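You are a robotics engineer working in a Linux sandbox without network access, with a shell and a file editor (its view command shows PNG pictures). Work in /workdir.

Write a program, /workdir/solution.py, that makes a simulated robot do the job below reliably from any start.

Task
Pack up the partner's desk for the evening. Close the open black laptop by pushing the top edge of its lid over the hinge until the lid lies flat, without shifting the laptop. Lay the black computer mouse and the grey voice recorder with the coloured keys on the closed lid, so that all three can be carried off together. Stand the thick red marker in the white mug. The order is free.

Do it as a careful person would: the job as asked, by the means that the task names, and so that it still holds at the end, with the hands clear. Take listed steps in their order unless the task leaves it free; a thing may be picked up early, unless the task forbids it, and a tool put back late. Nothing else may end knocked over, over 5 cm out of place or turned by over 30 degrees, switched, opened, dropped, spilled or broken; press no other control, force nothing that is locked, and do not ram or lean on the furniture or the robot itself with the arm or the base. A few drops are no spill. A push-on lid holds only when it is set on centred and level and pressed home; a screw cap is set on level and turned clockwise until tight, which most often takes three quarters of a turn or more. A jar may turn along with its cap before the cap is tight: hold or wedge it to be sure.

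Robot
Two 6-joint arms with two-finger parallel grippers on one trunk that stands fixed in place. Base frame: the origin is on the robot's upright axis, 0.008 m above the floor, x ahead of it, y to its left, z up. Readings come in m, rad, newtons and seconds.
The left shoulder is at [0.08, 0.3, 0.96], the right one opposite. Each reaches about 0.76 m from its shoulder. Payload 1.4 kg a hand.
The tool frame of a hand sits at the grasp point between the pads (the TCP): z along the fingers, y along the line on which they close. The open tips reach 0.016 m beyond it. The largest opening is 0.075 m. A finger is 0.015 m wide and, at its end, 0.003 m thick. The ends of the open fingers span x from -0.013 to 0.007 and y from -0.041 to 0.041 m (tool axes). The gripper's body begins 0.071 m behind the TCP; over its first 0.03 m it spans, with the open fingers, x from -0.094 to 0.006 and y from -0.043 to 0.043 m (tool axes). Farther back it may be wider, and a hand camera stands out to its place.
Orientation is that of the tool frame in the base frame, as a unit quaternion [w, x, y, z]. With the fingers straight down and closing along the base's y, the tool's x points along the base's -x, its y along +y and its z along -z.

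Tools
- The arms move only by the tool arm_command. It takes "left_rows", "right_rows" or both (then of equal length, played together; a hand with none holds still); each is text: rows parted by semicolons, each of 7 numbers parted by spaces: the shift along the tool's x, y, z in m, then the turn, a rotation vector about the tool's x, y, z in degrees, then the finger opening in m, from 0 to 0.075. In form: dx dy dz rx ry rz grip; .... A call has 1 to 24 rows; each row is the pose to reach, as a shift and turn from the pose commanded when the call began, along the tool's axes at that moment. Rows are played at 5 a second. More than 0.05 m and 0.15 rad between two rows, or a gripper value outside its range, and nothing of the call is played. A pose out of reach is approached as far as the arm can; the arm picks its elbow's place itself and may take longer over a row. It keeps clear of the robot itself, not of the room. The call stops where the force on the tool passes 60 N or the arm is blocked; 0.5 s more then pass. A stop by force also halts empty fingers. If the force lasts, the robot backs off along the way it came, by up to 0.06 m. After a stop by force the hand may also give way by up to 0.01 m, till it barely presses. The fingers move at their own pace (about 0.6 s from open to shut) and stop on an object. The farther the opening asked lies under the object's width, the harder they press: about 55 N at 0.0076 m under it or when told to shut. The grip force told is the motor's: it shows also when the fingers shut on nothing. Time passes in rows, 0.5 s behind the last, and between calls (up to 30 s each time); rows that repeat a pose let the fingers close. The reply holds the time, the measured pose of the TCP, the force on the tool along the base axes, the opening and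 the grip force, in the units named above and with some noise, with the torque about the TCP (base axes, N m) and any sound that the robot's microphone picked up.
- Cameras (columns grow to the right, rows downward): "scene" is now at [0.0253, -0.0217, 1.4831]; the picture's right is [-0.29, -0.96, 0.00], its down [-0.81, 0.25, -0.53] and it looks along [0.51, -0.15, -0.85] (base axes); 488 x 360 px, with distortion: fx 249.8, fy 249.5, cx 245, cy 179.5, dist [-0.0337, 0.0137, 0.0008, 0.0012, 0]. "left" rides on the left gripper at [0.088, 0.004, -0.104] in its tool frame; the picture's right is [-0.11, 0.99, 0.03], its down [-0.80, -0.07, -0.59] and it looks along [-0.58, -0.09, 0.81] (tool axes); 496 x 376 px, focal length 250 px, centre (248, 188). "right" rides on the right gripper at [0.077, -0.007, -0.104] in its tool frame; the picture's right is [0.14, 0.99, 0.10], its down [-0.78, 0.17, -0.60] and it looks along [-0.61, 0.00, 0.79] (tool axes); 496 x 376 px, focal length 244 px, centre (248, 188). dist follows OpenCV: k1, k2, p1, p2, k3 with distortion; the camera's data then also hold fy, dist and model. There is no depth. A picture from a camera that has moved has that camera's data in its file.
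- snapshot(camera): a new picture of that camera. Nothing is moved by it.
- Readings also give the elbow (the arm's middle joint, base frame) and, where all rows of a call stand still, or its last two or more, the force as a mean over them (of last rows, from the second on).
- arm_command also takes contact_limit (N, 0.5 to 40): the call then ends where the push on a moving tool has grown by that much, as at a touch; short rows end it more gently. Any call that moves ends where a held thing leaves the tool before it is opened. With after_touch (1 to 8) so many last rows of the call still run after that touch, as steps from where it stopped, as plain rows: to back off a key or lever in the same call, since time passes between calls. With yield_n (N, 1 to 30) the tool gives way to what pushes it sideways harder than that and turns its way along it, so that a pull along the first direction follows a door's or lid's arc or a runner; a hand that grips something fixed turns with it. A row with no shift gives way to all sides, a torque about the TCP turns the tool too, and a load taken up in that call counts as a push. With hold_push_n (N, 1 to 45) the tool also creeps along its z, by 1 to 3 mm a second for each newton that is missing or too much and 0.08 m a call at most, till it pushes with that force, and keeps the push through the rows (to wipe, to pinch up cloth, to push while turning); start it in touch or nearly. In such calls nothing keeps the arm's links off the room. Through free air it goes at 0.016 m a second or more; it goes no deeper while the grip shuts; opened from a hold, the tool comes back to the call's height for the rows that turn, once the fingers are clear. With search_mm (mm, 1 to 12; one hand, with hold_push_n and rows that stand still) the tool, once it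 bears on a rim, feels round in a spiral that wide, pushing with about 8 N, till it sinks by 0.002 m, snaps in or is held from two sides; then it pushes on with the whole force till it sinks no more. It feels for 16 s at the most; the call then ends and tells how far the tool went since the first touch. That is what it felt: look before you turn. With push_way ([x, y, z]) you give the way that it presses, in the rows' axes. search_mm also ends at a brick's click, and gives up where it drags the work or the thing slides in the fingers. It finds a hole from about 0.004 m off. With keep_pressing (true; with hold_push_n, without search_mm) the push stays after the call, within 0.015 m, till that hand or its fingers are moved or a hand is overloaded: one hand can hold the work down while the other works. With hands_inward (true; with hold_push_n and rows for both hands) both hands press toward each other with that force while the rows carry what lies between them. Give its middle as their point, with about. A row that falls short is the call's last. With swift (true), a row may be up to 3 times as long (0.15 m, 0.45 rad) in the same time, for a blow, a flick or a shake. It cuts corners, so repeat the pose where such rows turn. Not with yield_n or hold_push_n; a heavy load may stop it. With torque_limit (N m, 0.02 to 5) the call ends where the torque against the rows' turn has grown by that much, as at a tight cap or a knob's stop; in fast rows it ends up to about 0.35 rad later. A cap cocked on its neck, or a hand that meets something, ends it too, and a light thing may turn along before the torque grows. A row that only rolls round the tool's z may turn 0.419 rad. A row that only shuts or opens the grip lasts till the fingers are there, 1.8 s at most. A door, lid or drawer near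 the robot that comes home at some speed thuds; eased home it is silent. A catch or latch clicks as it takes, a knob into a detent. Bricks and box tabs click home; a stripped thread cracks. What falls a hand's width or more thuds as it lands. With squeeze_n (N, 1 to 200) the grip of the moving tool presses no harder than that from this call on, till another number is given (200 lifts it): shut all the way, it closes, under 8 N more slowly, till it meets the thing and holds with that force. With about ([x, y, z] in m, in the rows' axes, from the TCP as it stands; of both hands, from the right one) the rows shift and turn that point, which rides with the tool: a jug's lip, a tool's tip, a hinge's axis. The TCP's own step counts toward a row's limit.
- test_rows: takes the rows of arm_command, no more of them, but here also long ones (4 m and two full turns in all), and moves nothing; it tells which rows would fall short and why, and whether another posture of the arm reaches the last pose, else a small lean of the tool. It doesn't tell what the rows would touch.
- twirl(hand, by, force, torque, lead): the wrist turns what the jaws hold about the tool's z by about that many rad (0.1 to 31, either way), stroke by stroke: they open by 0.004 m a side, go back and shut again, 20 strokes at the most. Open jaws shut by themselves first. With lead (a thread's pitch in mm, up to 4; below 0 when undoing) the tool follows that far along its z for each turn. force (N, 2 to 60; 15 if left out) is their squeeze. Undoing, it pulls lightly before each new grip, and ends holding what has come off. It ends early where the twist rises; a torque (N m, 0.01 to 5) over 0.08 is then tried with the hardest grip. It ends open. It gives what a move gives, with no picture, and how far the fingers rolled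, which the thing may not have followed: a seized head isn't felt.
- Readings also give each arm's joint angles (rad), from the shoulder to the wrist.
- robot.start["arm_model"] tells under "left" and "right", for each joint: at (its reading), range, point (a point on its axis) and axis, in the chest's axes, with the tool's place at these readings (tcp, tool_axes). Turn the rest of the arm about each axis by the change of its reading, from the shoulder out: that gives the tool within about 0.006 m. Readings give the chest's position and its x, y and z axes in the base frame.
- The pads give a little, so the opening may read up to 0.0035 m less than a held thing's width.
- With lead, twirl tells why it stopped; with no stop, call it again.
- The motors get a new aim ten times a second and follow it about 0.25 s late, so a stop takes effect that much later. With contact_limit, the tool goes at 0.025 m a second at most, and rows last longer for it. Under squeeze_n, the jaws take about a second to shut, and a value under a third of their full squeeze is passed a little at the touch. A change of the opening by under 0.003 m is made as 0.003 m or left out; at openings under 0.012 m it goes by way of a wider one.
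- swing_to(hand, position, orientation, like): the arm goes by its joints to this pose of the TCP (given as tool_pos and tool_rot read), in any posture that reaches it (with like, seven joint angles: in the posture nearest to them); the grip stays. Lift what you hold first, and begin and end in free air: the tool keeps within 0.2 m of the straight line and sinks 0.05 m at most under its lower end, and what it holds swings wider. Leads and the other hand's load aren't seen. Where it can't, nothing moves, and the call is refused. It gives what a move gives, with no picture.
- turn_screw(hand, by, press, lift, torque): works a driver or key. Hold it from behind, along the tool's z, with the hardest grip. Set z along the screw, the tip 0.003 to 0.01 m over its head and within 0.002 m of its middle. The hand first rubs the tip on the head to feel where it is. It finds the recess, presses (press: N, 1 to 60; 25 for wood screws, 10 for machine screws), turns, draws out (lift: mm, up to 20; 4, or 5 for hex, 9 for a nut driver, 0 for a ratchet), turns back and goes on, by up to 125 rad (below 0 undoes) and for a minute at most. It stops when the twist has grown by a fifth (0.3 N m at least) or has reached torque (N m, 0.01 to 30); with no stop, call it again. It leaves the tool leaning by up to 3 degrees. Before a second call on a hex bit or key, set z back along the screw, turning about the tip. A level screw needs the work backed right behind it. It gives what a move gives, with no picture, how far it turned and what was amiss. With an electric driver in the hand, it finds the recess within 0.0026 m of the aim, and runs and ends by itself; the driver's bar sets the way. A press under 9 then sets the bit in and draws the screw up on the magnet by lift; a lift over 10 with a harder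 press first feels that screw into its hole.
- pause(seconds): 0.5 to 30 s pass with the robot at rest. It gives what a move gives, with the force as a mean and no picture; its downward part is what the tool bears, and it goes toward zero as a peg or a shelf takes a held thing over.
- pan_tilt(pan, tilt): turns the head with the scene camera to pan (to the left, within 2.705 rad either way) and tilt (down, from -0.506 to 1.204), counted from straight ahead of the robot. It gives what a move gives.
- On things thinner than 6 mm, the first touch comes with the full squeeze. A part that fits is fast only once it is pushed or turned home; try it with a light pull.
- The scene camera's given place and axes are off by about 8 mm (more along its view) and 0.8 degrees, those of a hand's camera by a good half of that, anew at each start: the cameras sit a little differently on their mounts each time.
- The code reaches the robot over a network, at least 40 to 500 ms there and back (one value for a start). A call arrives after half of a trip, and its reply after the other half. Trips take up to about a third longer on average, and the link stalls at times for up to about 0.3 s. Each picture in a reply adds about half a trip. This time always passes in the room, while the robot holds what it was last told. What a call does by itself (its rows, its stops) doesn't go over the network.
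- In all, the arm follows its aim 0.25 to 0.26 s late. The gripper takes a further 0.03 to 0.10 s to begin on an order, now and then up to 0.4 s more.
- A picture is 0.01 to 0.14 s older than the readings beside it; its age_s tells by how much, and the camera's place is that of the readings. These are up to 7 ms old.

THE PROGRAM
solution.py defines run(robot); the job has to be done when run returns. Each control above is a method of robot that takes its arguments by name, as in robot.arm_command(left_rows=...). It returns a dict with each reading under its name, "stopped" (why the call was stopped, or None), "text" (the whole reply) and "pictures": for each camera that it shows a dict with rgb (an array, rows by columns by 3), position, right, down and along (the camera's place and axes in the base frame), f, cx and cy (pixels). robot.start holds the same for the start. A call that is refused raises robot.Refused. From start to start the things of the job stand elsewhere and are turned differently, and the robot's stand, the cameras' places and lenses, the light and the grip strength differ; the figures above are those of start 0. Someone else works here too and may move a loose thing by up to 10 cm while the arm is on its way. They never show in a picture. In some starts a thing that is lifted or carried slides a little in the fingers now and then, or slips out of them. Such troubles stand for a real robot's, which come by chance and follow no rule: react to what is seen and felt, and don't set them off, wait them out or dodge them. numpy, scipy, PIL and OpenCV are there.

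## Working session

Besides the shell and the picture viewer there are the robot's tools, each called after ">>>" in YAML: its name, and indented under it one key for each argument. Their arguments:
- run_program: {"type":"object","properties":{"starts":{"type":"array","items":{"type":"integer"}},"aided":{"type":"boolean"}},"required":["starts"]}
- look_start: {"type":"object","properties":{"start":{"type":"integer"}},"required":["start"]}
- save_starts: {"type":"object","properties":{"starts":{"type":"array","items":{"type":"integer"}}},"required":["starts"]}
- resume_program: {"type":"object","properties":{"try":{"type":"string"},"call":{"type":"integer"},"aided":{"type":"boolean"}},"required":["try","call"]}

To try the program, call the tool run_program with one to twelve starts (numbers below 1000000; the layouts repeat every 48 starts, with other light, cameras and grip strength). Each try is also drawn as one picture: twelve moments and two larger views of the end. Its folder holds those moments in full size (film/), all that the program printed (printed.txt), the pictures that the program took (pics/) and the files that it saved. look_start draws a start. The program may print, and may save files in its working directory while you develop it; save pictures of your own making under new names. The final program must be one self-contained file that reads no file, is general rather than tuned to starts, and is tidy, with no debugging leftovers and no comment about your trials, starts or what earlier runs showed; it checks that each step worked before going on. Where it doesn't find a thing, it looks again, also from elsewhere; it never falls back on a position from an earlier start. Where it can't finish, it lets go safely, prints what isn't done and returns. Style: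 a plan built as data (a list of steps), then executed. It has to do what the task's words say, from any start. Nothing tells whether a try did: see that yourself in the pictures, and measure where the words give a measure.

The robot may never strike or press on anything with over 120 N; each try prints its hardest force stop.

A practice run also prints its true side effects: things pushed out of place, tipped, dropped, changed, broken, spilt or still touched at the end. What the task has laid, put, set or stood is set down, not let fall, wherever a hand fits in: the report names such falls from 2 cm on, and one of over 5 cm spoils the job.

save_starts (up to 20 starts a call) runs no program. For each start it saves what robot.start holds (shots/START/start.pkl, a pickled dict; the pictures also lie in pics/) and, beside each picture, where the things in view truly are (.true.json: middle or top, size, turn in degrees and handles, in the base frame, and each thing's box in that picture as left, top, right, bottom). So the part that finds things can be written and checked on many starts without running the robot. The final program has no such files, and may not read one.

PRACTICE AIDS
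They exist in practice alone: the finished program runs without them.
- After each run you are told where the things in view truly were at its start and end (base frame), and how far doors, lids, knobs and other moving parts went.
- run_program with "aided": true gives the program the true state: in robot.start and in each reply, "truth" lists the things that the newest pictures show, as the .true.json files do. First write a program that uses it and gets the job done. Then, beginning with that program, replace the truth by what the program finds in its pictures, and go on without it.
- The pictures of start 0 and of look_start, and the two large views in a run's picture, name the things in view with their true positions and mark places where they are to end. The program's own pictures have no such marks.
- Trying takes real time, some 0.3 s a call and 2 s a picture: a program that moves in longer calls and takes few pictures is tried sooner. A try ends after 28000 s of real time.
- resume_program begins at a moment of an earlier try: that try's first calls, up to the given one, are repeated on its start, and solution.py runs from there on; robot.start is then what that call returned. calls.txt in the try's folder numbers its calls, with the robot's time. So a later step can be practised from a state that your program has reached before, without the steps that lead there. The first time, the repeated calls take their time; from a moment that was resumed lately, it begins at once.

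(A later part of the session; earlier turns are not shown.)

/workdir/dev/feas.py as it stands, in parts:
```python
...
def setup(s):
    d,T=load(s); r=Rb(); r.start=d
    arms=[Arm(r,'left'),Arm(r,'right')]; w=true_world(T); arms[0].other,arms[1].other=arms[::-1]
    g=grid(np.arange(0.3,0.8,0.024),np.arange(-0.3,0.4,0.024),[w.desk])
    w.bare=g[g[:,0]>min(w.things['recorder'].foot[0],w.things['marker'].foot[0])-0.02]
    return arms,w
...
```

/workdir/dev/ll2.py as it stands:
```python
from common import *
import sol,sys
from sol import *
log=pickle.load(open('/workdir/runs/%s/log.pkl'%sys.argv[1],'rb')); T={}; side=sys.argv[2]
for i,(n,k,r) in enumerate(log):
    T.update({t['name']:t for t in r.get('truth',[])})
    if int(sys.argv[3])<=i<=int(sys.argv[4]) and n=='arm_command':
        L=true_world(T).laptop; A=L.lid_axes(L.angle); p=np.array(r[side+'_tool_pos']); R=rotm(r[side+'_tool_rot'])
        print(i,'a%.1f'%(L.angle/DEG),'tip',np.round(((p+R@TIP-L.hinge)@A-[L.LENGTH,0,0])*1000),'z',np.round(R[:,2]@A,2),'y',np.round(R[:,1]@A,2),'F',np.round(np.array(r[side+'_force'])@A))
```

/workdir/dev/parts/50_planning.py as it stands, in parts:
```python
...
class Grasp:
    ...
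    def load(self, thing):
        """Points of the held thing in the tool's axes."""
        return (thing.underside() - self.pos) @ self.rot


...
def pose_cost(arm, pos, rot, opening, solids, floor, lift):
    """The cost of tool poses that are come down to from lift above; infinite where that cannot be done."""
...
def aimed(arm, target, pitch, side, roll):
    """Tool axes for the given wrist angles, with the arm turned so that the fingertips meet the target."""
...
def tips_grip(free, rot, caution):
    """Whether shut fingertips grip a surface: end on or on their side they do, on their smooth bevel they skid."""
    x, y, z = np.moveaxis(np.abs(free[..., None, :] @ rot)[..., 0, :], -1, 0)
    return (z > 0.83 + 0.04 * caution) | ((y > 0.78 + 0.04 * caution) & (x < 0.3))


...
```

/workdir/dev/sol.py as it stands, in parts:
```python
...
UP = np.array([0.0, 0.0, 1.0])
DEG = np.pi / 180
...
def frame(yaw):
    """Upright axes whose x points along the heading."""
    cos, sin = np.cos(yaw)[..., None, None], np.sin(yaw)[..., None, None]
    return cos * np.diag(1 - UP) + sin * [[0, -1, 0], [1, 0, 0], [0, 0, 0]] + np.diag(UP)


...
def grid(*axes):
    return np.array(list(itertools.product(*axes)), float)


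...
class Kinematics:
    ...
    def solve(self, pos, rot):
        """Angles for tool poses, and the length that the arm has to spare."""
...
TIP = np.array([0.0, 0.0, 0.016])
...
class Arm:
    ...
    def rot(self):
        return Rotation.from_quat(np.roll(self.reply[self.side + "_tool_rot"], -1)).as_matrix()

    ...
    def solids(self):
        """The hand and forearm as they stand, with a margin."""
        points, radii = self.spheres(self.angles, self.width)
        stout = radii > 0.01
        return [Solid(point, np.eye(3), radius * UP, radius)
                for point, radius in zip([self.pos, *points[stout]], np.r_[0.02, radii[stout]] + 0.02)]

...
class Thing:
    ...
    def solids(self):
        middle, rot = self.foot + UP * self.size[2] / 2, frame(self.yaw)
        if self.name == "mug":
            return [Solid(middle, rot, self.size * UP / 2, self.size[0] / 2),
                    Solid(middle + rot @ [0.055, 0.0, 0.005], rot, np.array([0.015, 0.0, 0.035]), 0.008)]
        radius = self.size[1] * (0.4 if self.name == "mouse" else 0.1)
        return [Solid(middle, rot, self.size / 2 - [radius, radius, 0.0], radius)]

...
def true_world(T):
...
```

>>> run_program:
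  starts: [67,115,163,81]
  aided: true

```text
start 67: the program ran to its end; ended at 125 s after 118 calls; force stops 0; side effects: none; picture: runs/043_start67/film.png
truly, at the start (base frame, m): partner laptop lid middle [0.498, -0.405, 0.887], turned to 103.9 degrees (shut 0.0, open 105.0); computer mouse middle [0.757, -0.02, 0.768], turned -4.0 degrees; partner laptop middle [0.642, -0.361, 0.756], turned 107.0 degrees; voice recorder middle [0.564, -0.034, 0.759], turned 70.0 degrees; marker middle [0.539, 0.241, 0.757], turned 68.0 degrees; mug middle [0.647, 0.152, 0.796], turned -17.0 degrees; voice recorder record key middle [0.567, -0.035, 0.772], slid to -0.0 (shut 0.0, open 0.002); voice recorder stop key middle [0.588, -0.043, 0.772], slid to -0.0 (shut 0.0, open 0.002); voice recorder play key middle [0.609, -0.05, 0.772], slid to -0.0 (shut 0.0, open 0.002)
truly, at the end (base frame, m): partner laptop lid middle [0.643, -0.36, 0.77], turned to -0.0 degrees (shut 0.0, open 105.0); computer mouse middle [0.757, -0.02, 0.768], turned -4.0 degrees; partner laptop middle [0.642, -0.36, 0.756], turned 107.0 degrees; voice recorder middle [0.564, -0.034, 0.759], turned 70.0 degrees; marker middle [0.539, 0.241, 0.757], turned 68.0 degrees; mug middle [0.647, 0.152, 0.796], turned -17.0 degrees
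truly, parts that move: partner laptop lid turns from 0 (shut) to 105 (open) degrees: 103.9 at the start, -0 to 103.9 on the way, -0 at the end; voice recorder record key slides from 0 (shut) to 2 (open) mm: -0 at the start, -0 to -0 on the way, -0 at the end; voice recorder stop key slides from 0 (shut) to 2 (open) mm: -0 at the start, -0 to -0 on the way, -0 at the end; voice recorder play key slides from 0 (shut) to 2 (open) mm: -0 at the start, -0 to -0 on the way, -0 at the end; partner laptop print key slides from 0 (shut) to 2 (open) mm: -0 at the start, -0 to -0 on the way, -0 at the end; partner laptop power key slides from 0 (shut) to 2 (open) mm: -0 at the start, -0 to -0 on the way, -0 at the end
The desk is packed up.

start 115: the program ran to its end; ended at 160 s after 119 calls; force stops 0; side effects: partner laptop was pushed out of place; picture: runs/043_start115/film.png
truly, at the start (base frame, m): partner laptop lid middle [0.498, -0.405, 0.887], turned to 103.9 degrees (shut 0.0, open 105.0); computer mouse middle [0.757, -0.02, 0.768], turned -4.0 degrees; partner laptop middle [0.642, -0.361, 0.756], turned 107.0 degrees; voice recorder middle [0.564, -0.034, 0.759], turned 70.0 degrees; marker middle [0.539, 0.241, 0.757], turned 68.0 degrees; mug middle [0.647, 0.152, 0.796], turned -17.0 degrees; voice recorder record key middle [0.567, -0.035, 0.772], slid to -0.0 (shut 0.0, open 0.002); voice recorder stop key middle [0.588, -0.043, 0.772], slid to -0.0 (shut 0.0, open 0.002); voice recorder play key middle [0.609, -0.05, 0.772], slid to -0.0 (shut 0.0, open 0.002)
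truly, at the end (base frame, m): partner laptop lid middle [0.654, -0.311, 0.888], turned to 100.3 degrees (shut 0.0, open 105.0); computer mouse middle [0.757, -0.02, 0.768], turned -4.0 degrees; partner laptop middle [0.785, -0.367, 0.756], turned 67.0 degrees; voice recorder middle [0.564, -0.034, 0.759], turned 70.0 degrees; marker middle [0.539, 0.241, 0.757], turned 68.0 degrees; mug middle [0.647, 0.152, 0.796], turned -17.0 degrees
truly, parts that move: partner laptop lid turns from 0 (shut) to 105 (open) degrees: 103.9 at the start, 100.3 to 103.9 on the way, 100.3 at the end; voice recorder record key slides from 0 (shut) to 2 (open) mm: -0 at the start, -0 to -0 on the way, -0 at the end; voice recorder stop key slides from 0 (shut) to 2 (open) mm: -0 at the start, -0 to -0 on the way, -0 at the end; voice recorder play key slides from 0 (shut) to 2 (open) mm: -0 at the start, -0 to -0 on the way, -0 at the end; partner laptop print key slides from 0 (shut) to 2 (open) mm: -0 at the start, -0 to -0 on the way, -0 at the end; partner laptop power key slides from 0 (shut) to 2 (open) mm: -0 at the start, -0 to -0 on the way, -0 at the end
Setback: the lid's top edge is out of reach
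Setback: the lid's top edge is out of reach
Setback: the lid's top edge is out of reach
Setback: the lid's top edge is out of reach
Setback: the lid's top edge is out of reach
Setback: the lid's top edge is out of reach
Setback: the lid's top edge is out of reach
Setback: the lid's top edge is out of reach
Setback: the lid's top edge is out of reach
Setback: the lid's top edge is out of reach
Setback: the lid's top edge is out of reach
Not done: shut the laptop

start 163: the program ran to its end; ended at 299 s after 206 calls; force stops 0; side effects: none; picture: runs/043_start163/film.png
truly, at the start (base frame, m): partner laptop lid middle [0.498, -0.405, 0.887], turned to 103.9 degrees (shut 0.0, open 105.0); computer mouse middle [0.757, -0.02, 0.768], turned -4.0 degrees; partner laptop middle [0.642, -0.361, 0.756], turned 107.0 degrees; voice recorder middle [0.564, -0.034, 0.759], turned 70.0 degrees; marker middle [0.539, 0.241, 0.757], turned 68.0 degrees; mug middle [0.647, 0.152, 0.796], turned -17.0 degrees; voice recorder record key middle [0.567, -0.035, 0.772], slid to -0.0 (shut 0.0, open 0.002); voice recorder stop key middle [0.588, -0.043, 0.772], slid to -0.0 (shut 0.0, open 0.002); voice recorder play key middle [0.609, -0.05, 0.772], slid to -0.0 (shut 0.0, open 0.002)
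truly, at the end (base frame, m): partner laptop lid middle [0.642, -0.36, 0.785], turned to 6.9 degrees (shut 0.0, open 105.0); computer mouse middle [0.757, -0.02, 0.768], turned -4.0 degrees; partner laptop middle [0.642, -0.36, 0.756], turned 107.0 degrees; voice recorder middle [0.564, -0.034, 0.759], turned 70.0 degrees; marker middle [0.539, 0.241, 0.757], turned 68.0 degrees; mug middle [0.647, 0.152, 0.796], turned -17.0 degrees
truly, parts that move: partner laptop lid turns from 0 (shut) to 105 (open) degrees: 103.9 at the start, 6.9 to 103.9 on the way, 6.9 at the end; voice recorder record key slides from 0 (shut) to 2 (open) mm: -0 at the start, -0 to -0 on the way, -0 at the end; voice recorder stop key slides from 0 (shut) to 2 (open) mm: -0 at the start, -0 to -0 on the way, -0 at the end; voice recorder play key slides from 0 (shut) to 2 (open) mm: -0 at the start, -0 to -0 on the way, -0 at the end; partner laptop print key slides from 0 (shut) to 2 (open) mm: -0 at the start, -0 to -0 on the way, -0 at the end; partner laptop power key slides from 0 (shut) to 2 (open) mm: -0 at the start, -0 to -0 on the way, -0 at the end
Setback: the lid does not give
Setback: the fingers slipped off the lid
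The desk is packed up.

start 81: the program ran to its end; ended at 169 s after 128 calls; force stops 0; side effects: partner laptop was pushed out of place; picture: runs/043_start81/film.png
truly, at the start (base frame, m): partner laptop lid middle [0.479, -0.266, 0.889], turned to 105.0 degrees (shut 0.0, open 105.0); computer mouse middle [0.724, 0.098, 0.772], turned 130.0 degrees; partner laptop middle [0.628, -0.235, 0.759], turned 102.0 degrees; voice recorder middle [0.549, 0.128, 0.763], turned -90.0 degrees; marker middle [0.532, 0.271, 0.761], turned -36.0 degrees; mug middle [0.735, 0.224, 0.799], turned -107.0 degrees; voice recorder play key middle [0.501, 0.128, 0.775], slid to -0.0 (shut 0.0, open 0.002); voice recorder stop key middle [0.523, 0.128, 0.775], slid to -0.0 (shut 0.0, open 0.002); voice recorder record key middle [0.545, 0.128, 0.775], slid to -0.0 (shut 0.0, open 0.002); partner laptop print key middle [0.555, -0.097, 0.766], slid to -0.0 (shut 0.0, open 0.002)
truly, at the end (base frame, m): partner laptop lid middle [0.677, -0.221, 0.884], turned to 67.0 degrees (shut 0.0, open 105.0); computer mouse middle [0.724, 0.098, 0.772], turned 130.0 degrees; partner laptop middle [0.749, -0.207, 0.759], turned 100.0 degrees; voice recorder middle [0.549, 0.128, 0.763], turned -90.0 degrees; marker middle [0.532, 0.271, 0.761], turned -36.0 degrees; mug middle [0.735, 0.224, 0.799], turned -107.0 degrees
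truly, parts that move: partner laptop lid turns from 0 (shut) to 105 (open) degrees: 105 at the start, 67 to 105 on the way, 67 at the end; voice recorder play key slides from 0 (shut) to 2 (open) mm: -0 at the start, -0 to -0 on the way, -0 at the end; voice recorder stop key slides from 0 (shut) to 2 (open) mm: -0 at the start, -0 to -0 on the way, -0 at the end; voice recorder record key slides from 0 (shut) to 2 (open) mm: -0 at the start, -0 to -0 on the way, -0 at the end; partner laptop print key slides from 0 (shut) to 2 (open) mm: -0 at the start, -0 to -0 on the way, -0 at the end
Setback: the fingers slipped off the lid
Setback: the fingers slipped off the lid
Setback: the fingers slipped off the lid
Setback: the lid's top edge is out of reach
Setback: the lid's top edge is out of reach
Setback: the lid's top edge is out of reach
Setback: the lid's top edge is out of reach
Setback: the lid's top edge is out of reach
Setback: the lid's top edge is out of reach
Setback: the lid's top edge is out of reach
Setback: the lid's top edge is out of reach
Setback: the lid's top edge is out of reach
Not done: shut the laptop
```

```bash
cd /workdir; for s in 115 81; do cut -c1-110 runs/043_start$s/debug.txt | grep -v "cand\|red in" | sed -n '/STEP shut/,$p' | head -14; done; cd dev;  python3 ll2.py 043_start115 right 40 56 | cut -c1-200
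```

```text
  # STEP shut the laptop
  # plan right 2.0551 None
  # miss -0.0
  #    lid 104 [21. -2.] [-16.  -1.  -2.] 1 103.9
  #    lid 103 [20. -1.] [-15.  -0.  -5.] 2 103.9
  #    lid 91 [19. -0.] [-15.  -1.  -4.] 0 103.8
  #    lid 90 [-2.  6.] [-11.   1.  -8.] 0 103.7
  #    lid 80 [ 4. -1.] [-18.  -0.  -8.] 0 103.7
  #    lid 79 [-1.  9.] [-12.   1. -11.] 0 103.6
  #    lid 71 [ 5. -0.] [-17.  -1. -10.] 0 103.5
  #    lid 71 [ 7. 13.] [-11.  -1. -12.] 1 103.5
  #    lid 71 [ 9. 10.] [-17.  -0. -14.] 2 103.5
  #    lid 71 [ 8. 10.] [-19.  -0. -16.] 3 103.4
  #    lid 70 [ 5. 10.] [-21.  -0. -18.] 4 103.4
  # STEP shut the laptop
  # plan right 2.1843 None
  # miss -0.0004
  #    lid 105 [26. -1.] [-17.  -1.  -3.] 1 105.0
  #    lid 105 [23. -0.] [-16.  -1.  -6.] 2 104.9
  #    lid 88 [22.  0.] [-15.  -0.  -5.] 0 104.8
  #    lid 89 [7. 0.] [-12.   0.  -8.] 1 104.7
  #    lid 89 [10. -4.] [-23.   0. -11.] 2 104.7
  #    lid 88 [ 7. -3.] [-28.   0. -13.] 3 104.6
  #    lid 88 [ 5. -3.] [-31.   0. -15.] 4 104.6
  #    lid 77 [ 2. -3.] [-30.   2. -14.] 0 92.7
  #    lid 59 [-1.  5.] [-12.   1.  -4.] 0 76.0
  #    lid 58 [ 3. 12.] [ 0. -0. -5.] 1 75.1
  #    lid 58 [1. 5.] [-2.  0. -5.] 0 74.8
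41 a103.9 tip [-28. 121.  50.] z [-0.95 -0.21  0.21] y [-0.24  0.96 -0.15] F [ 2. -1.  5.]
43 a103.9 tip [-30. 122.  49.] z [-0.96 -0.2   0.21] y [-0.23  0.96 -0.15] F [16. -1.  6.]
45 a103.9 tip [-30. 121.  48.] z [-0.96 -0.19  0.21] y [-0.23  0.96 -0.16] F [15. -0. 13.]
47 a103.8 tip [-42. 118.  45.] z [-0.99 -0.13  0.  ] y [-0.13  0.99 -0.03] F [ 8. -0.  2.]
49 a103.7 tip [-33. 105.  48.] z [-0.92 -0.38  0.1 ] y [-0.36  0.92  0.12] F [17. -8. 15.]
51 a103.7 tip [-45. 105.  44.] z [-0.96 -0.26 -0.03] y [-0.27  0.95  0.15] F [22. -4.  4.]
53 a103.6 tip [-40.  90.  42.] z [-0.94 -0.35 -0.02] y [-0.3   0.76  0.57] F [16. -5.  8.]
55 a103.5 tip [-51.  99.  43.] z [-0.97 -0.24 -0.1 ] y [-0.25  0.8   0.54] F [18. -4.  7.]
```

```bash
cd /workdir; cut -c1-110 runs/043_start163/debug.txt | grep -v "cand [rm]\|red in" | sed -n '/STEP shut/,$p' | awk 'NR%3==0 || !/   lid/' | tail -62
```

```text
  # STEP shut the laptop
  # plan right 2.0294 None
  # miss -0.0
  #    lid 103 [20. -2.] [-22.  -0.  -9.] 3 103.8
  #    lid 104 [19. -2.] [-32.  -0. -18.] 6 103.7
  #    lid 102 [23. -2.] [-32.  -0. -18.] 2 103.6
  #    harder 41 [ 2. -0. -4.] [-10.6, -1.5, 23.9] 103.5
  #    harder 44 [  3.  -1. -10.] [-15.0, -1.0, 38.8] 103.5
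  #    harder 44 [  3.  -1. -10.] [-14.8, -0.6, 44.9] 103.4
  #    harder 44 [  4.  -1. -10.] [-15.9, -0.1, 45.5] 103.3
  #    harder 44 [  4.  -1. -10.] [-14.6, -0.4, 45.7] 103.2
  #    harder 44 [  5.  -1. -10.] [-16.9, -0.3, 45.9] 103.1
  #    harder 44 [  5.  -1. -11.] [-16.6, -0.5, 45.0] 103.1
  #    harder 44 [  5.  -1. -11.] [-17.7, -0.7, 45.5] 103.0
Setback: the lid does not give
  #    snap 75 scene
  #    cand laptop known 0.56062675 103.2809
  # survey L(0,-7,-1|1 a103.3/103.0) rec(3,-6,-1|9) mug(7,-2,-1|-3) mar(5,4,-1|1) mou(10,-4,-1|7)
  # STEP shut the laptop
  # plan right 2.193 None
  # miss -0.0
  #    lid 102 [20.  1.] [-12.   0.  -7.] 2 102.9
  #    lid 77 [13.  3.] [-21.   2.  -9.] 0 78.1
  #    lid 72 [-1.  0.] [-10.   1. -11.] 0 70.7
  #    lid 66 [-3.  1.] [ -7.   2. -10.] 0 66.6
  #    lid 65 [ 5. -9.] [ -7.   1. -10.] 1 64.8
  #    lid 64 [  9. -13.] [-6.  3. -8.] 1 63.5
  #    lid 59 [  7. -13.] [-10.   2. -13.] 0 60.7
  #    lid 58 [-2. -8.] [-11.   1. -15.] 2 60.3
  #    lid 56 [-12.  -7.] [-12.   0. -20.] 1 58.6
  #    lid 55 [-10.  -8.] [-14.   1. -22.] 0 56.7
  #    lid 55 [-16.  -7.] [ -8.   1. -24.] 0 50.8
  #    lid 53 [-19.  -7.] [ -4.   1. -27.] 0 43.3
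  #    lid 20 [-48.  -6.] [  4.   0. -30.] 0 24.3
  #    lid 1 [-54.  -7.] [  6.  -4. -26.] 0 7.5
Setback: the fingers slipped off the lid
  #    snap 166 scene
  #    cand laptop known 0.67780364 6.4686
  # survey L(4,-8,-1|0 a6.5/7.4) rec(3,-5,-1|9) mug(7,-2,-1|-3) mar(6,4,-1|1) mou(9,-4,-1|5)
  # STEP shut the laptop
  # plan right 0.4649 None
  # miss -0.0035
  #    lid 6 [-10.   1.] [ 2. -0. -6.] 2 7.3
  #    snap 185 scene
  #    cand laptop known 0.67448074 6.3334
  # survey L(3,-8,-1|0 a6.3/7.2) rec(3,-6,-1|9) mug(7,-2,-1|-3) mar(6,5,-1|1) mou(10,-5,-1|7)
  # STEP shut the laptop
  # plan right 0.6387 None
  # miss -0.0076
  #    lid 6 [-6. -2.] [ 1.  0. -1.] 1 7.1
  #    lid 6 [-7. -3.] [ 0.  0. -8.] 4 7.0
  #    snap 206 scene
  #    cand laptop known 0.67508185 6.1241
  # survey L(3,-8,-1|0 a6.1/6.9) rec(3,-5,-1|7) mug(7,-2,-1|-3) mar(6,4,-1|1) mou(9,-5,-1|7)
The desk is packed up.
```

```bash
cd /workdir/dev; python3 - <<'EOF'
from feas import *
for s in (15,2,33):
    d,T=load(s); L=true_world(T).laptop
    for k in T:
        if 'laptop' in k and 'key' in k: print(s,k,T[k]['size'],np.round((np.array(T[k]['centre'])-L.foot)@frame(L.yaw),3))
arms,w=setup(19); L=w.laptop; arm=arms[0]
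for place in (0.135,0.15,0.16):
  for fw in (-0.01,0.005,0.02,0.035):
    pitch,side,roll=grid(np.radians(np.arange(15,91,3)),np.linspace(-.8,.8,9),np.linspace(-1.6,1.6,9)).T
    spot=L.foot+frame(L.yaw)@[fw,place,L.BASE]; rot=aimed(arm,spot,pitch,side,roll)
    c=pose_cost(arm,spot-rot@TIP,rot,0.,w.solids('laptop'),w.desk+L.BASE,0.03); g=tips_grip(UP,rot,0)
    c2=pose_cost(arm,spot-rot@TIP,rot,0.,w.solids('laptop'),w.desk,0.03)
    print(place,fw,'r %.3f'%np.linalg.norm((spot-arm.kin.base)[:2]),'%.2f'%c.min(),round(pitch[c.argmin()]/DEG),'grip %.2f'%c[g].min(),'%.2f'%c2[g].min(),'spare %.3f'%arm.kin.solve(spot-rot@TIP,rot)[1].max())
EOF
grep -h "# survey" ../runs/03[3-9]*/debug.txt ../runs/04[01]*/debug.txt | grep -o "a[0-9.]*/-\?0\.[0-9])" | sort | uniq -c | sort -k2 | tail -8
```

```text
    184 a0.0/-0.0)
     25 a0.1/-0.0)
      1 a0.2/-0.0)
      2 a0.3/-0.0)
      2 a47.4/-0.0)
      1 a47.6/-0.0)Traceback (most recent call last):
  File "<stdin>", line 5, in <module>
KeyError: 'size'
```

```bash
cd /workdir/dev; ls; wc -l parts/*; cat build.py; cat ed.py
```

```text
aims.py
blocked.py
build.py
collect.py
common.py
data
dbg.sh
e1.py
e2.py
e3.py
e4.py
e5.py
e6.py
e7.py
e8.py
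ed.py
endm.py
exp1.py
exp2.py
exp_drag.py
exp_fric.py
exp_fric2.py
exp_fric3.py
exp_nip.py
eyes_truth.py
feas.py
feas_lid.py
fl2.py
force.py
holdlog.py
kin.py
lap3.pkl
lap_stat.pkl
lap_stat.py
lap_stat2.py
lap_stat3.py
lidlog.py
lidsum.sh
ll2.py
nohold.py
only_lid.py
ov.py
ov2.py
parts
parts_bak_033
parts_bak_040
parts_old
sh1.py
shape.py
sol.py
stiff.py
t1.py
t2.py
t3.py
t32.py
t4.py
tail.py
trk.py
truth.py
tug_map.py
vdata.py
vt1.py
vt10.py
vt11.py
vt2.py
vt3.py
vt4.py
vt5.py
vt6.py
vt7.py
vt8.py
vt9.py
  150 parts/10_geometry.py
  222 parts/20_arm.py
  154 parts/30_world.py
  373 parts/40_vision.py
  547 parts/50_planning.py
  417 parts/60_steps.py
 1863 total
import glob,sys,re
mode=sys.argv[1] if len(sys.argv)>1 else 'dev'
src=''.join(open(f).read() for f in sorted(glob.glob('/workdir/dev/parts/*.py')))
if mode=='final':
    src=''.join(l for l in src.splitlines(True) if not l.strip().startswith('DEBUG('))
    open('/workdir/solution.py','w').write(src)
else:
    src+=open('/workdir/dev/tail.py').read()
    open('/workdir/dev/sol.py','w').write(src)
    for extra in sys.argv[2:]: src+=open(extra).read()
    open('/workdir/solution.py','w').write(src)
def sub(path, old, new, count=1):
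    path='/workdir/dev/parts/'+{1:'10_geometry',2:'20_arm',3:'30_world',4:'40_vision',5:'50_planning',6:'60_steps'}[path]+'.py'
    s=open(path).read()
    assert old in s, (path, old)
    open(path,'w').write(s.replace(old,new,count))
def between(path, a, b, new):
    path='/workdir/dev/parts/'+{1:'10_geometry',2:'20_arm',3:'30_world',4:'40_vision',5:'50_planning',6:'60_steps'}[path]+'.py'
    s=open(path).read(); i=s.index(a); j=s.index(b,i) if b else len(s)
    open(path,'w').write(s[:i]+new+s[j:])
```

```bash
cd /workdir/dev; cat parts/60_steps.py
```

```text
# ---------------------------------------------------------------- the steps


class Job:
    """The acts that the steps are made of, and the checks of their outcome."""

    def __init__(self, robot):
        self.arms = [Arm(robot, "left"), Arm(robot, "right")]
        self.arms[0].other, self.arms[1].other = self.arms[::-1]
        self.world = World()
        self.eyes = Eyes(robot, self.world)
        self.troubles = (Setback, robot.Refused)
        self.desk_heights, self.lid_angles = [], []
        self.presses, self.searches = 0, 0
        self.held, self.missed = None, None
        self.by_top = True

    def attempt(self, act, *args):
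        """Carries out an act and tells whether it went without trouble."""
        try:
            act(*args)
        except self.troubles as trouble:
            print("Setback:", trouble)
            return False
        return True

    def carry_out(self, step):
        for _ in range(step.tries):
            if step.check(self, *step.args) or step.needs and not step.needs(self):
                return
            DEBUG('STEP', step.words)
            self.attempt(step.act, self, *step.args)
            self.attempt(self.let_go)
            self.attempt(self.look_round)

    def move(self, arm, posture):
        if self.held and self.held[0].arm is arm:
            grasp, thing = self.held
            arm.follow(route(self.world, arm, posture, grasp.load(thing), [thing.name]), pace=0.025)
        else:
            arm.follow(route(self.world, arm, posture))

    def travel(self, arm, pos, rot):
        self.move(arm, arm.within_reach(pos, rot))

    def park(self, arm):
        if np.abs(arm.aim - arm.rest).max() > 0.1 and not self.attempt(self.move, arm, arm.rest):
            arm.relax()
            arm.glide(0.02 * UP + way_out(self.world, arm))
            arm.glide(0.12 * UP)
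            self.move(arm, arm.rest)

    def look_round(self):
        for arm in sorted(self.arms, key=lambda arm: -arm.pos[2]):
            self.attempt(self.park, arm)
        self.eyes.survey()

    def take_over(self):
        for arm in self.arms:
            arm.anchor()

    def sees_laptop(self):
        return self.world.laptop is not None

    def touch_desk(self, arm):
        """Feels the desk's height, and shows the fingertips to the cameras to learn how these sit on their mounts."""
        touch = plan_touch(self.world, arm, self.eyes.head)
        if not touch:
            return
        pos, rot = touch
        arm.grip = 0.0
        self.travel(arm, pos + 0.06 * UP, rot)
        arm.settle(pos + 0.035 * UP, rot, 0.004)
        self.eyes.calibrate(arm.side, arm)
        if arm.sink(pos) > -0.035:
            self.desk_heights.append(carry(finger_points(0.0), arm.pos, arm.rot)[:, 2].min())
            DEBUG('desk', self.desk_heights[-1], TRUTH.get('mug', {}).get('foot_top_z'))
        self.eyes.calibrate("scene", arm)
        arm.glide(0.06 * UP)
        self.park(arm)

    def feel_desk(self):
        for arm in self.arms:
            self.attempt(self.touch_desk, arm)
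        self.world.desk = np.mean(self.desk_heights) if self.desk_heights else self.world.desk - 0.01

    def knows_desk(self):
        return bool(self.desk_heights)

    def hold_base(self, hold, push):
        """Presses the palm rest down, and back against the level push on the lid."""
        down = min(8 + 1.5 * push, hold.force)
        hold.arm.bear(hold.posture, -down * UP - min(0.6 * push, hold.grip * down) * heading(self.world.laptop.yaw))
        if np.linalg.norm((hold.arm.pos - hold.arm.kin.pose(hold.posture)[0])[:2]) > 0.03:
            raise Setback("the hand on the palm rest has slid")
        DEBUG('   held', np.round((hold.arm.pos - hold.arm.kin.pose(hold.posture)[0]) * 1000), np.round(hold.arm.push, 1))

    def leave_base(self, hold):
        arm = hold.arm
        arm.relax()
        arm.glide(0.03 * UP)
        arm.glide(way_out(self.world, arm))
        self.move(arm, arm.rest)

    def push_lid(self, push):
        """Takes the edge along its arc with just the force that it needs, to the arc's end or until it stands."""
        arm, hold, laptop = push.arm, push.hold, self.world.laptop
        track, rots = arm.kin.pose(push.path)
        free = unit(arm.kin.pose(push.behind)[0] - track[0])
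        arm.bear(push.path[0], -3 * free, pace=0.012)
        miss = np.clip(dot(arm.pos - track[0], free), -0.02, 0.035) * free[2]
        track += np.outer(np.clip(1 + (push.arc - laptop.angle) / 1.3, 0, 1), miss * UP)
        track -= np.outer(looseness(push.arc, hold), 0.018 * UP)
        DEBUG('miss', miss)
        at, lead, need, met, stalls = 0, 0, 0.0, 0.0, 0
        for _ in range(70):
            goal, home = min(at + lead, len(track) - 1), push.arc[at] < 12 * DEG
            axes = laptop.lid_axes(push.arc[goal])
            astray = (arm.pos - track[at]) @ axes * [1, 1, 0]
            lean = push.leans[goal] * np.interp(astray[0], [-0.022, -0.012], [0, 1])
            inward = np.maximum((need + 2.5) * np.tan([0.9 * lean, lean]), 25 * (lean - 38 * DEG))
            if np.linalg.norm(astray) > 0.055:
                raise Setback("the fingers slipped off the lid")
            back_on_track = axes.T @ arm.stiffness @ axes @ (np.clip(astray, -0.006, 0.006) - astray)
            force = axes @ (np.clip(back_on_track, -6, 6) * [1, 1, 0] - [inward[0], 0.0, need + 2.5])
            ahead = dot(force, heading(laptop.yaw))
            if hold and abs(ahead - met) > 3:
                met = ahead
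                self.hold_base(hold, met)
            before = arm.pos
            arm.bear(arm.within_reach(before + track[goal] - track[at], rots[goal]), force,
                     (inward[0] - inward[1]) * axes[:, 0], pace=0.006 if home else 0.02)
            stalls = stalls + 1 if dot(before - arm.pos, axes[:, 2]) < 0.0025 else 0
            need = max(-dot(arm.push, axes[:, 2]), need + 2.0 if stalls else 0.0)
            if not home and need > max(6 - dot(arm.push, axes[:, 2]), 16):
                way = unit(force - (inward[1] - inward[0]) * axes[:, 0])
                if dot(self.push_harder(arm, way, 8), -axes[:, 2]) < 0.005:
                    raise Setback("the lid does not give")
                need, stalls = 12.0, 0
            reached = np.linalg.norm(track - arm.pos, axis=1).argmin()
            at, lead = reached, int(np.clip(reached - at - 1, 1, 4))
            laptop.angle = push.arc[at]
            DEBUG('   lid', round(push.arc[at] / DEG), np.round(astray[:2] * 1000), np.round(arm.push @ axes), stalls, TRUTH.get('partner laptop lid', {}).get('now'))
            if hold and at >= len(track) - 3 or home and stalls >= 3 and need > 12 or need > 34:
                if home and not hold and need > 4 - dot(arm.push, axes[:, 2]):
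                    self.push_harder(arm, -UP, 2)
                self.presses += home
                return

    @staticmethod
    def push_harder(arm, way, rounds):
        """Pushes a stiff lid under the robot's force control, harder in each round; gives the tool's shift."""
        start = arm.pos
        try:
            for force in np.minimum(dot(arm.push, way) + 4 * np.arange(1, rounds + 1), 44.0):
                arm.press(force * way)
                DEBUG('   harder', round(force), np.round((arm.pos - start) * 1000), arm.reply[arm.side + '_force'], TRUTH.get('partner laptop lid', {}).get('now'))
                if np.linalg.norm(arm.pos - start) > 0.05:
                    break
        finally:
            arm.anchor()
        return arm.pos - start

    def leave_lid(self, push):
        arm, hold = push.arm, push.hold
        arm.relax()
        arm.glide(0.03 * unit(UP + self.world.laptop.lid_axes(self.world.laptop.angle)[:, 2]))
        arm.glide(0.04 * UP)
        self.move(arm, arm.rest)
        if hold:
            self.leave_base(hold)

    def shut_lid(self):
        """Pushes the lid on; with the base held while there is room for that, and more warily after a poor push."""
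        self.lid_angles.append(self.world.laptop.angle)
        poor_pushes = np.sum(np.diff(self.lid_angles) > -15 * DEG)
        push = plan_shutting(self.world, self.arms, min(poor_pushes, 2))
        arm, hold = push.arm, push.hold
        DEBUG('plan', arm.side, push.cost, hold and np.round([hold.force, hold.until / DEG, hold.grip], 2))
        arm.grip = 0.0
        self.move(arm, push.above)
        try:
            if hold:
                pos, rot = hold.arm.kin.pose(hold.posture)
                hold.arm.grip = 0.0
                self.travel(hold.arm, pos + 0.03 * UP, rot)
                hold.arm.settle(pos + 0.025 * UP, rot, 0.004)
                hold.arm.glide(-0.025 * UP)
                self.hold_base(hold, 0.0)
            arm.follow([push.behind], pace=0.02)
            self.push_lid(push)
        finally:
            self.leave_lid(push)

    def is_shut(self):
        return self.world.laptop is not None and self.world.laptop.angle < min(self.presses, 2) * 4 * DEG

    def find(self, name):
        """A thing as it was seen just now; if the head missed it, the hands' cameras look for it from elsewhere."""
        things = self.world.things
        near = [things[name]] if name in things else list(things.values()) or [self.world.laptop]
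        for arm in self.arms:
            if name in self.world.unseen:
                spiral = 0.06 * np.sqrt(self.searches) * heading(2.4 * self.searches)
                self.searches += 1
                arm.grip = 0.0
                self.move(arm, plan_lookout(self.world, arm, np.mean([thing.foot for thing in near], axis=0) + spiral))
                self.eyes.search(arm, name)
                self.park(arm)
        if name in self.world.unseen:
            raise Setback(f"the {name} is not to be seen")
        self.searches = 0
        return self.world.things[name]

    def line_up(self, grasp, thing):
        """Brings the open hand down before a thing, looking at each stage; gives the thing as last seen."""
        arm, seen = grasp.arm, thing
        arm.set_grip(OPENINGS[thing.name])
        for stage, height in enumerate([0.05, 0.025, 0.012]):
            lift = height + (0.015 if grasp.on_top else thing.size[2])
            pos, rot = grasp.on(seen)
            pos = pos + vantage(self.world, grasp, thing, lift)
            if stage == 0:
                self.travel(arm, pos, rot)
            arm.settle(pos, rot, 0.003)
            before, seen = seen, self.eyes.inspect(arm, thing)
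            if stage and np.linalg.norm(seen.foot - before.foot) > 0.018:
                raise Setback(f"the {thing.name} is no longer where it was seen")
        return seen

    def choose_grasp(self, thing, planner):
        """The planner's grasp; or a drag, of each kind in turn, for a thing that is out of grasp or was just missed."""
        drags = [partial(plan_drag, on_top=on_top) for on_top in (self.by_top, not self.by_top)]
        if thing.name == self.missed:
            plans = drags + [planner]
        else:
            plans = [planner] if is_handy(self.world, self.arms, thing) else [planner] + drags
        for plan in plans:
            grasp = plan(self.world, self.arms, thing)
            if grasp:
                self.by_top = not grasp.on_top
                DEBUG('grasp', grasp.arm.side, 'tilt %.0f lean %.0f' % (np.degrees(np.arctan2(grasp.rot[0, 2], -grasp.rot[2, 2])), np.degrees(np.arcsin(grasp.rot[1, 2]))), grasp.foot)
                return grasp
        raise Setback(f"the {thing.name} or a free place for it is out of reach")

    @staticmethod
    def drag(grasp, thing):
        arm, shift = grasp.arm, grasp.foot - thing.foot
        arm.glide(np.linalg.solve(arm.stiffness, -3.0 * UP) if grasp.on_top else 0.012 * UP)
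        arm.set_grip(0.0)
        arm.glide(shift + 0.018 * unit(shift), pace=0.008)
        if not grasp.on_top:
            arm.sink(arm.pos)
            arm.set_grip(OPEN)
        arm.rise(hover_height(thing))

    def take(self, thing, planner):
        """Lifts a thing and gives the grasp; gives None if the thing was only drawn nearer."""
        name, grasp = thing.name, self.choose_grasp(thing, planner)
        arm, (pos, rot) = grasp.arm, grasp.on(self.line_up(grasp, thing))
        if grasp.on_top:
            arm.set_grip(0.0)
        arm.settle(pos + (0.018 if grasp.on_top else thing.size[2] + 0.004) * UP, rot, 0.0015, 3)
        self.missed = None if grasp.drags else name
        height = arm.sink(pos)
        DEBUG('down', height)
        if height > 0.017 or grasp.on_top and height < -0.6 * thing.size[2]:
            raise Setback(f"the fingers did not come down on the {name} as meant")
        if grasp.drags:
            self.drag(grasp, thing)
            return None
        arm.glide(0.008 * UP)
        self.held = grasp, thing
        arm.set_grip(0.0)
        DEBUG('grip', arm.width, np.round((arm.pos - pos) * 1000, 1))
        if not self.grips(arm, name):
            self.release(OPENINGS[name])
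            arm.rise(hover_height(thing))
            raise Setback(f"the fingers did not close on the sides of the {name}")
        self.missed = None
        arm.rise(0.03)
        return grasp

    @staticmethod
    def grips(arm, name):
        return abs(arm.width - SIZES[name][1]) < 0.009

    def check_hold(self):
        grasp, thing = self.held
        if not self.grips(grasp.arm, thing.name):
            raise Setback(f"the {thing.name} has slipped from the fingers")

    def release(self, opening):
        grasp, _ = self.held
        self.held = None
        grasp.arm.set_grip(opening)

    def set_down(self, pos, rot):
        grasp, thing = self.held
        self.travel(grasp.arm, pos + (0.028 + DROOP) * UP, rot)
        grasp.arm.settle(pos + 0.022 * UP, rot, 0.006, 1)
        self.check_hold()
        grasp.arm.sink(pos)
        DEBUG('set down', (grasp.arm.pos - pos)[2], grasp.arm.width)
        self.release(OPENINGS[thing.name])
        grasp.arm.rise(hover_height(thing))

    def let_go(self):
        """Puts a thing that is still held back where it was taken from, or else on whatever lies below."""
        if self.held and self.grips(self.held[0].arm, self.held[1].name):
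            self.attempt(self.set_down, *self.held[0].on(self.held[1]))
        if self.held:
            grasp, thing = self.held
            if self.grips(grasp.arm, thing.name):
                self.attempt(grasp.arm.sink, np.r_[grasp.arm.pos[:2], grasp.on(thing)[0][2]])
            self.release(OPENINGS[thing.name])
            grasp.arm.rise(hover_height(thing))

    def lay_on_lid(self, name):
        thing = self.find(name)
        grasp = None if self.is_on_lid(name) else self.take(thing, plan_transfer)
        if grasp:
            self.set_down(*grasp.tool(grasp.foot, frame(grasp.yaw)))
            self.world.things[name] = replace(thing, foot=grasp.foot, yaw=grasp.yaw - grasp.end * np.pi, presumed=True)

    def is_on_lid(self, name):
        thing = self.world.things.get(name)
        if not thing or thing.presumed:
            return False
        return self.world.is_raised(thing) and self.world.laptop.margin(thing.outline()).min() > -0.012

    def aim_marker(self, grasp, marker):
        """Brings the marker near the mug and looks at both; gives the tool's pose for standing it in there."""
        arm, world, radius = grasp.arm, self.world, 0.058
        for _ in range(4):
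            mug = world.things["mug"]
            feet, axes, _ = standing_poses(mug, marker)
            costs = standing_costs(world, arm, marker, grasp.pos[None], grasp.rot[None])
            if not np.isfinite(costs).any():
                raise Setback("the mug is out of reach with the marker held this way")
            pos, rot = grasp.tool(feet[costs.argmin()], axes[costs.argmin()])
            near = pos + OVER_MUG + standoff(world, arm, pos + OVER_MUG, rot, self.eyes.head, radius)
            self.travel(arm, near + 0.015 * UP, rot)
            arm.settle(near, rot, 0.004)
            self.check_hold()
            view = self.eyes.look("scene")
            seen = find_mug(view, world)
            if not seen:
                radius += 0.04
                continue
            world.things["mug"] = seen
            if np.linalg.norm(seen.foot - mug.foot) < 0.015:
                rod = (marker.size * [[0.0, 0.0, 0.5], [-0.47, 0.0, 0.5]] - grasp.pos) @ grasp.rot
                root, tip = carry(rod, arm.pos, arm.rot)
                plain = in_sight(*arm.spheres(arm.angles, arm.width), self.eyes.head, tip) > 0.01
                seen_tip = find_tip(view, "red", root, tip, 0.042) if plain else None
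                DEBUG('mug', REPORT(World(things={'mug': seen}, unseen=set())), np.round((near - pos - OVER_MUG) * 1000), 'tip', plain, None if seen_tip is None else np.round((seen_tip - tip) * 1000))
                return pos + seen.foot - mug.foot + (0.0 if seen_tip is None else 0.8 * (tip - seen_tip)), rot
        raise Setback("the mug is no longer where it was seen")

    def stand_marker(self):
        self.find("mug")
        marker = self.find("marker")
        grasp = None if self.is_in_mug() else self.take(marker, plan_marker_grasp)
        if not grasp:
            return
        arm = grasp.arm
        for _ in range(3):
            pos, rot = self.aim_marker(*self.held)
            arm.glide(pos + OVER_MUG - arm.pos)
            arm.settle(pos + OVER_MUG, rot, 0.003)
            height = arm.sink(pos, 0.03)
            DEBUG('in mug', height, arm.width)
            if height < 0.035:
                self.release(0.035)
                self.world.things["marker"] = replace(upright_marker(self.world.things["mug"]), presumed=True)
                arm.glide(0.06 * unit(UP - rot[:, 2]))
                return
            arm.glide(pos + OVER_MUG + 0.02 * UP - arm.kin.pose(arm.aim)[0])
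        raise Setback("the marker did not go into the mug")

    def is_in_mug(self):
        marker = self.world.things.get("marker")
        return bool(marker) and not marker.presumed and marker.size[2] > marker.size[0]


@dataclass
class Step:
    """An act that is tried until its check holds, provided that what it needs is given."""

    words: str
    act: Callable
    check: Callable
    args: tuple = ()
    needs: Callable = None
    tries: int = 5


PLAN = [
    Step("find the laptop", Job.take_over, Job.sees_laptop, tries=2),
    Step("feel the desk's height", Job.feel_desk, Job.knows_desk, needs=Job.sees_laptop, tries=2),
    Step("shut the laptop", Job.shut_lid, Job.is_shut, needs=Job.sees_laptop, tries=6),
    Step("lay the voice recorder on the lid", Job.lay_on_lid, Job.is_on_lid, ("recorder",), needs=Job.is_shut),
    Step("lay the mouse on the lid", Job.lay_on_lid, Job.is_on_lid, ("mouse",), needs=Job.is_shut),
    Step("stand the marker in the mug", Job.stand_marker, Job.is_in_mug, needs=Job.sees_laptop),
]


def run(robot):
    """Goes through the plan, then once more for whatever was left or has come undone."""
    job = Job(robot)
    for step in PLAN + PLAN:
        job.carry_out(step)
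    undone = [step.words for step in PLAN if not step.check(job, *step.args)]
    print("Not done: " + "; ".join(undone) if undone else "The desk is packed up.")
```

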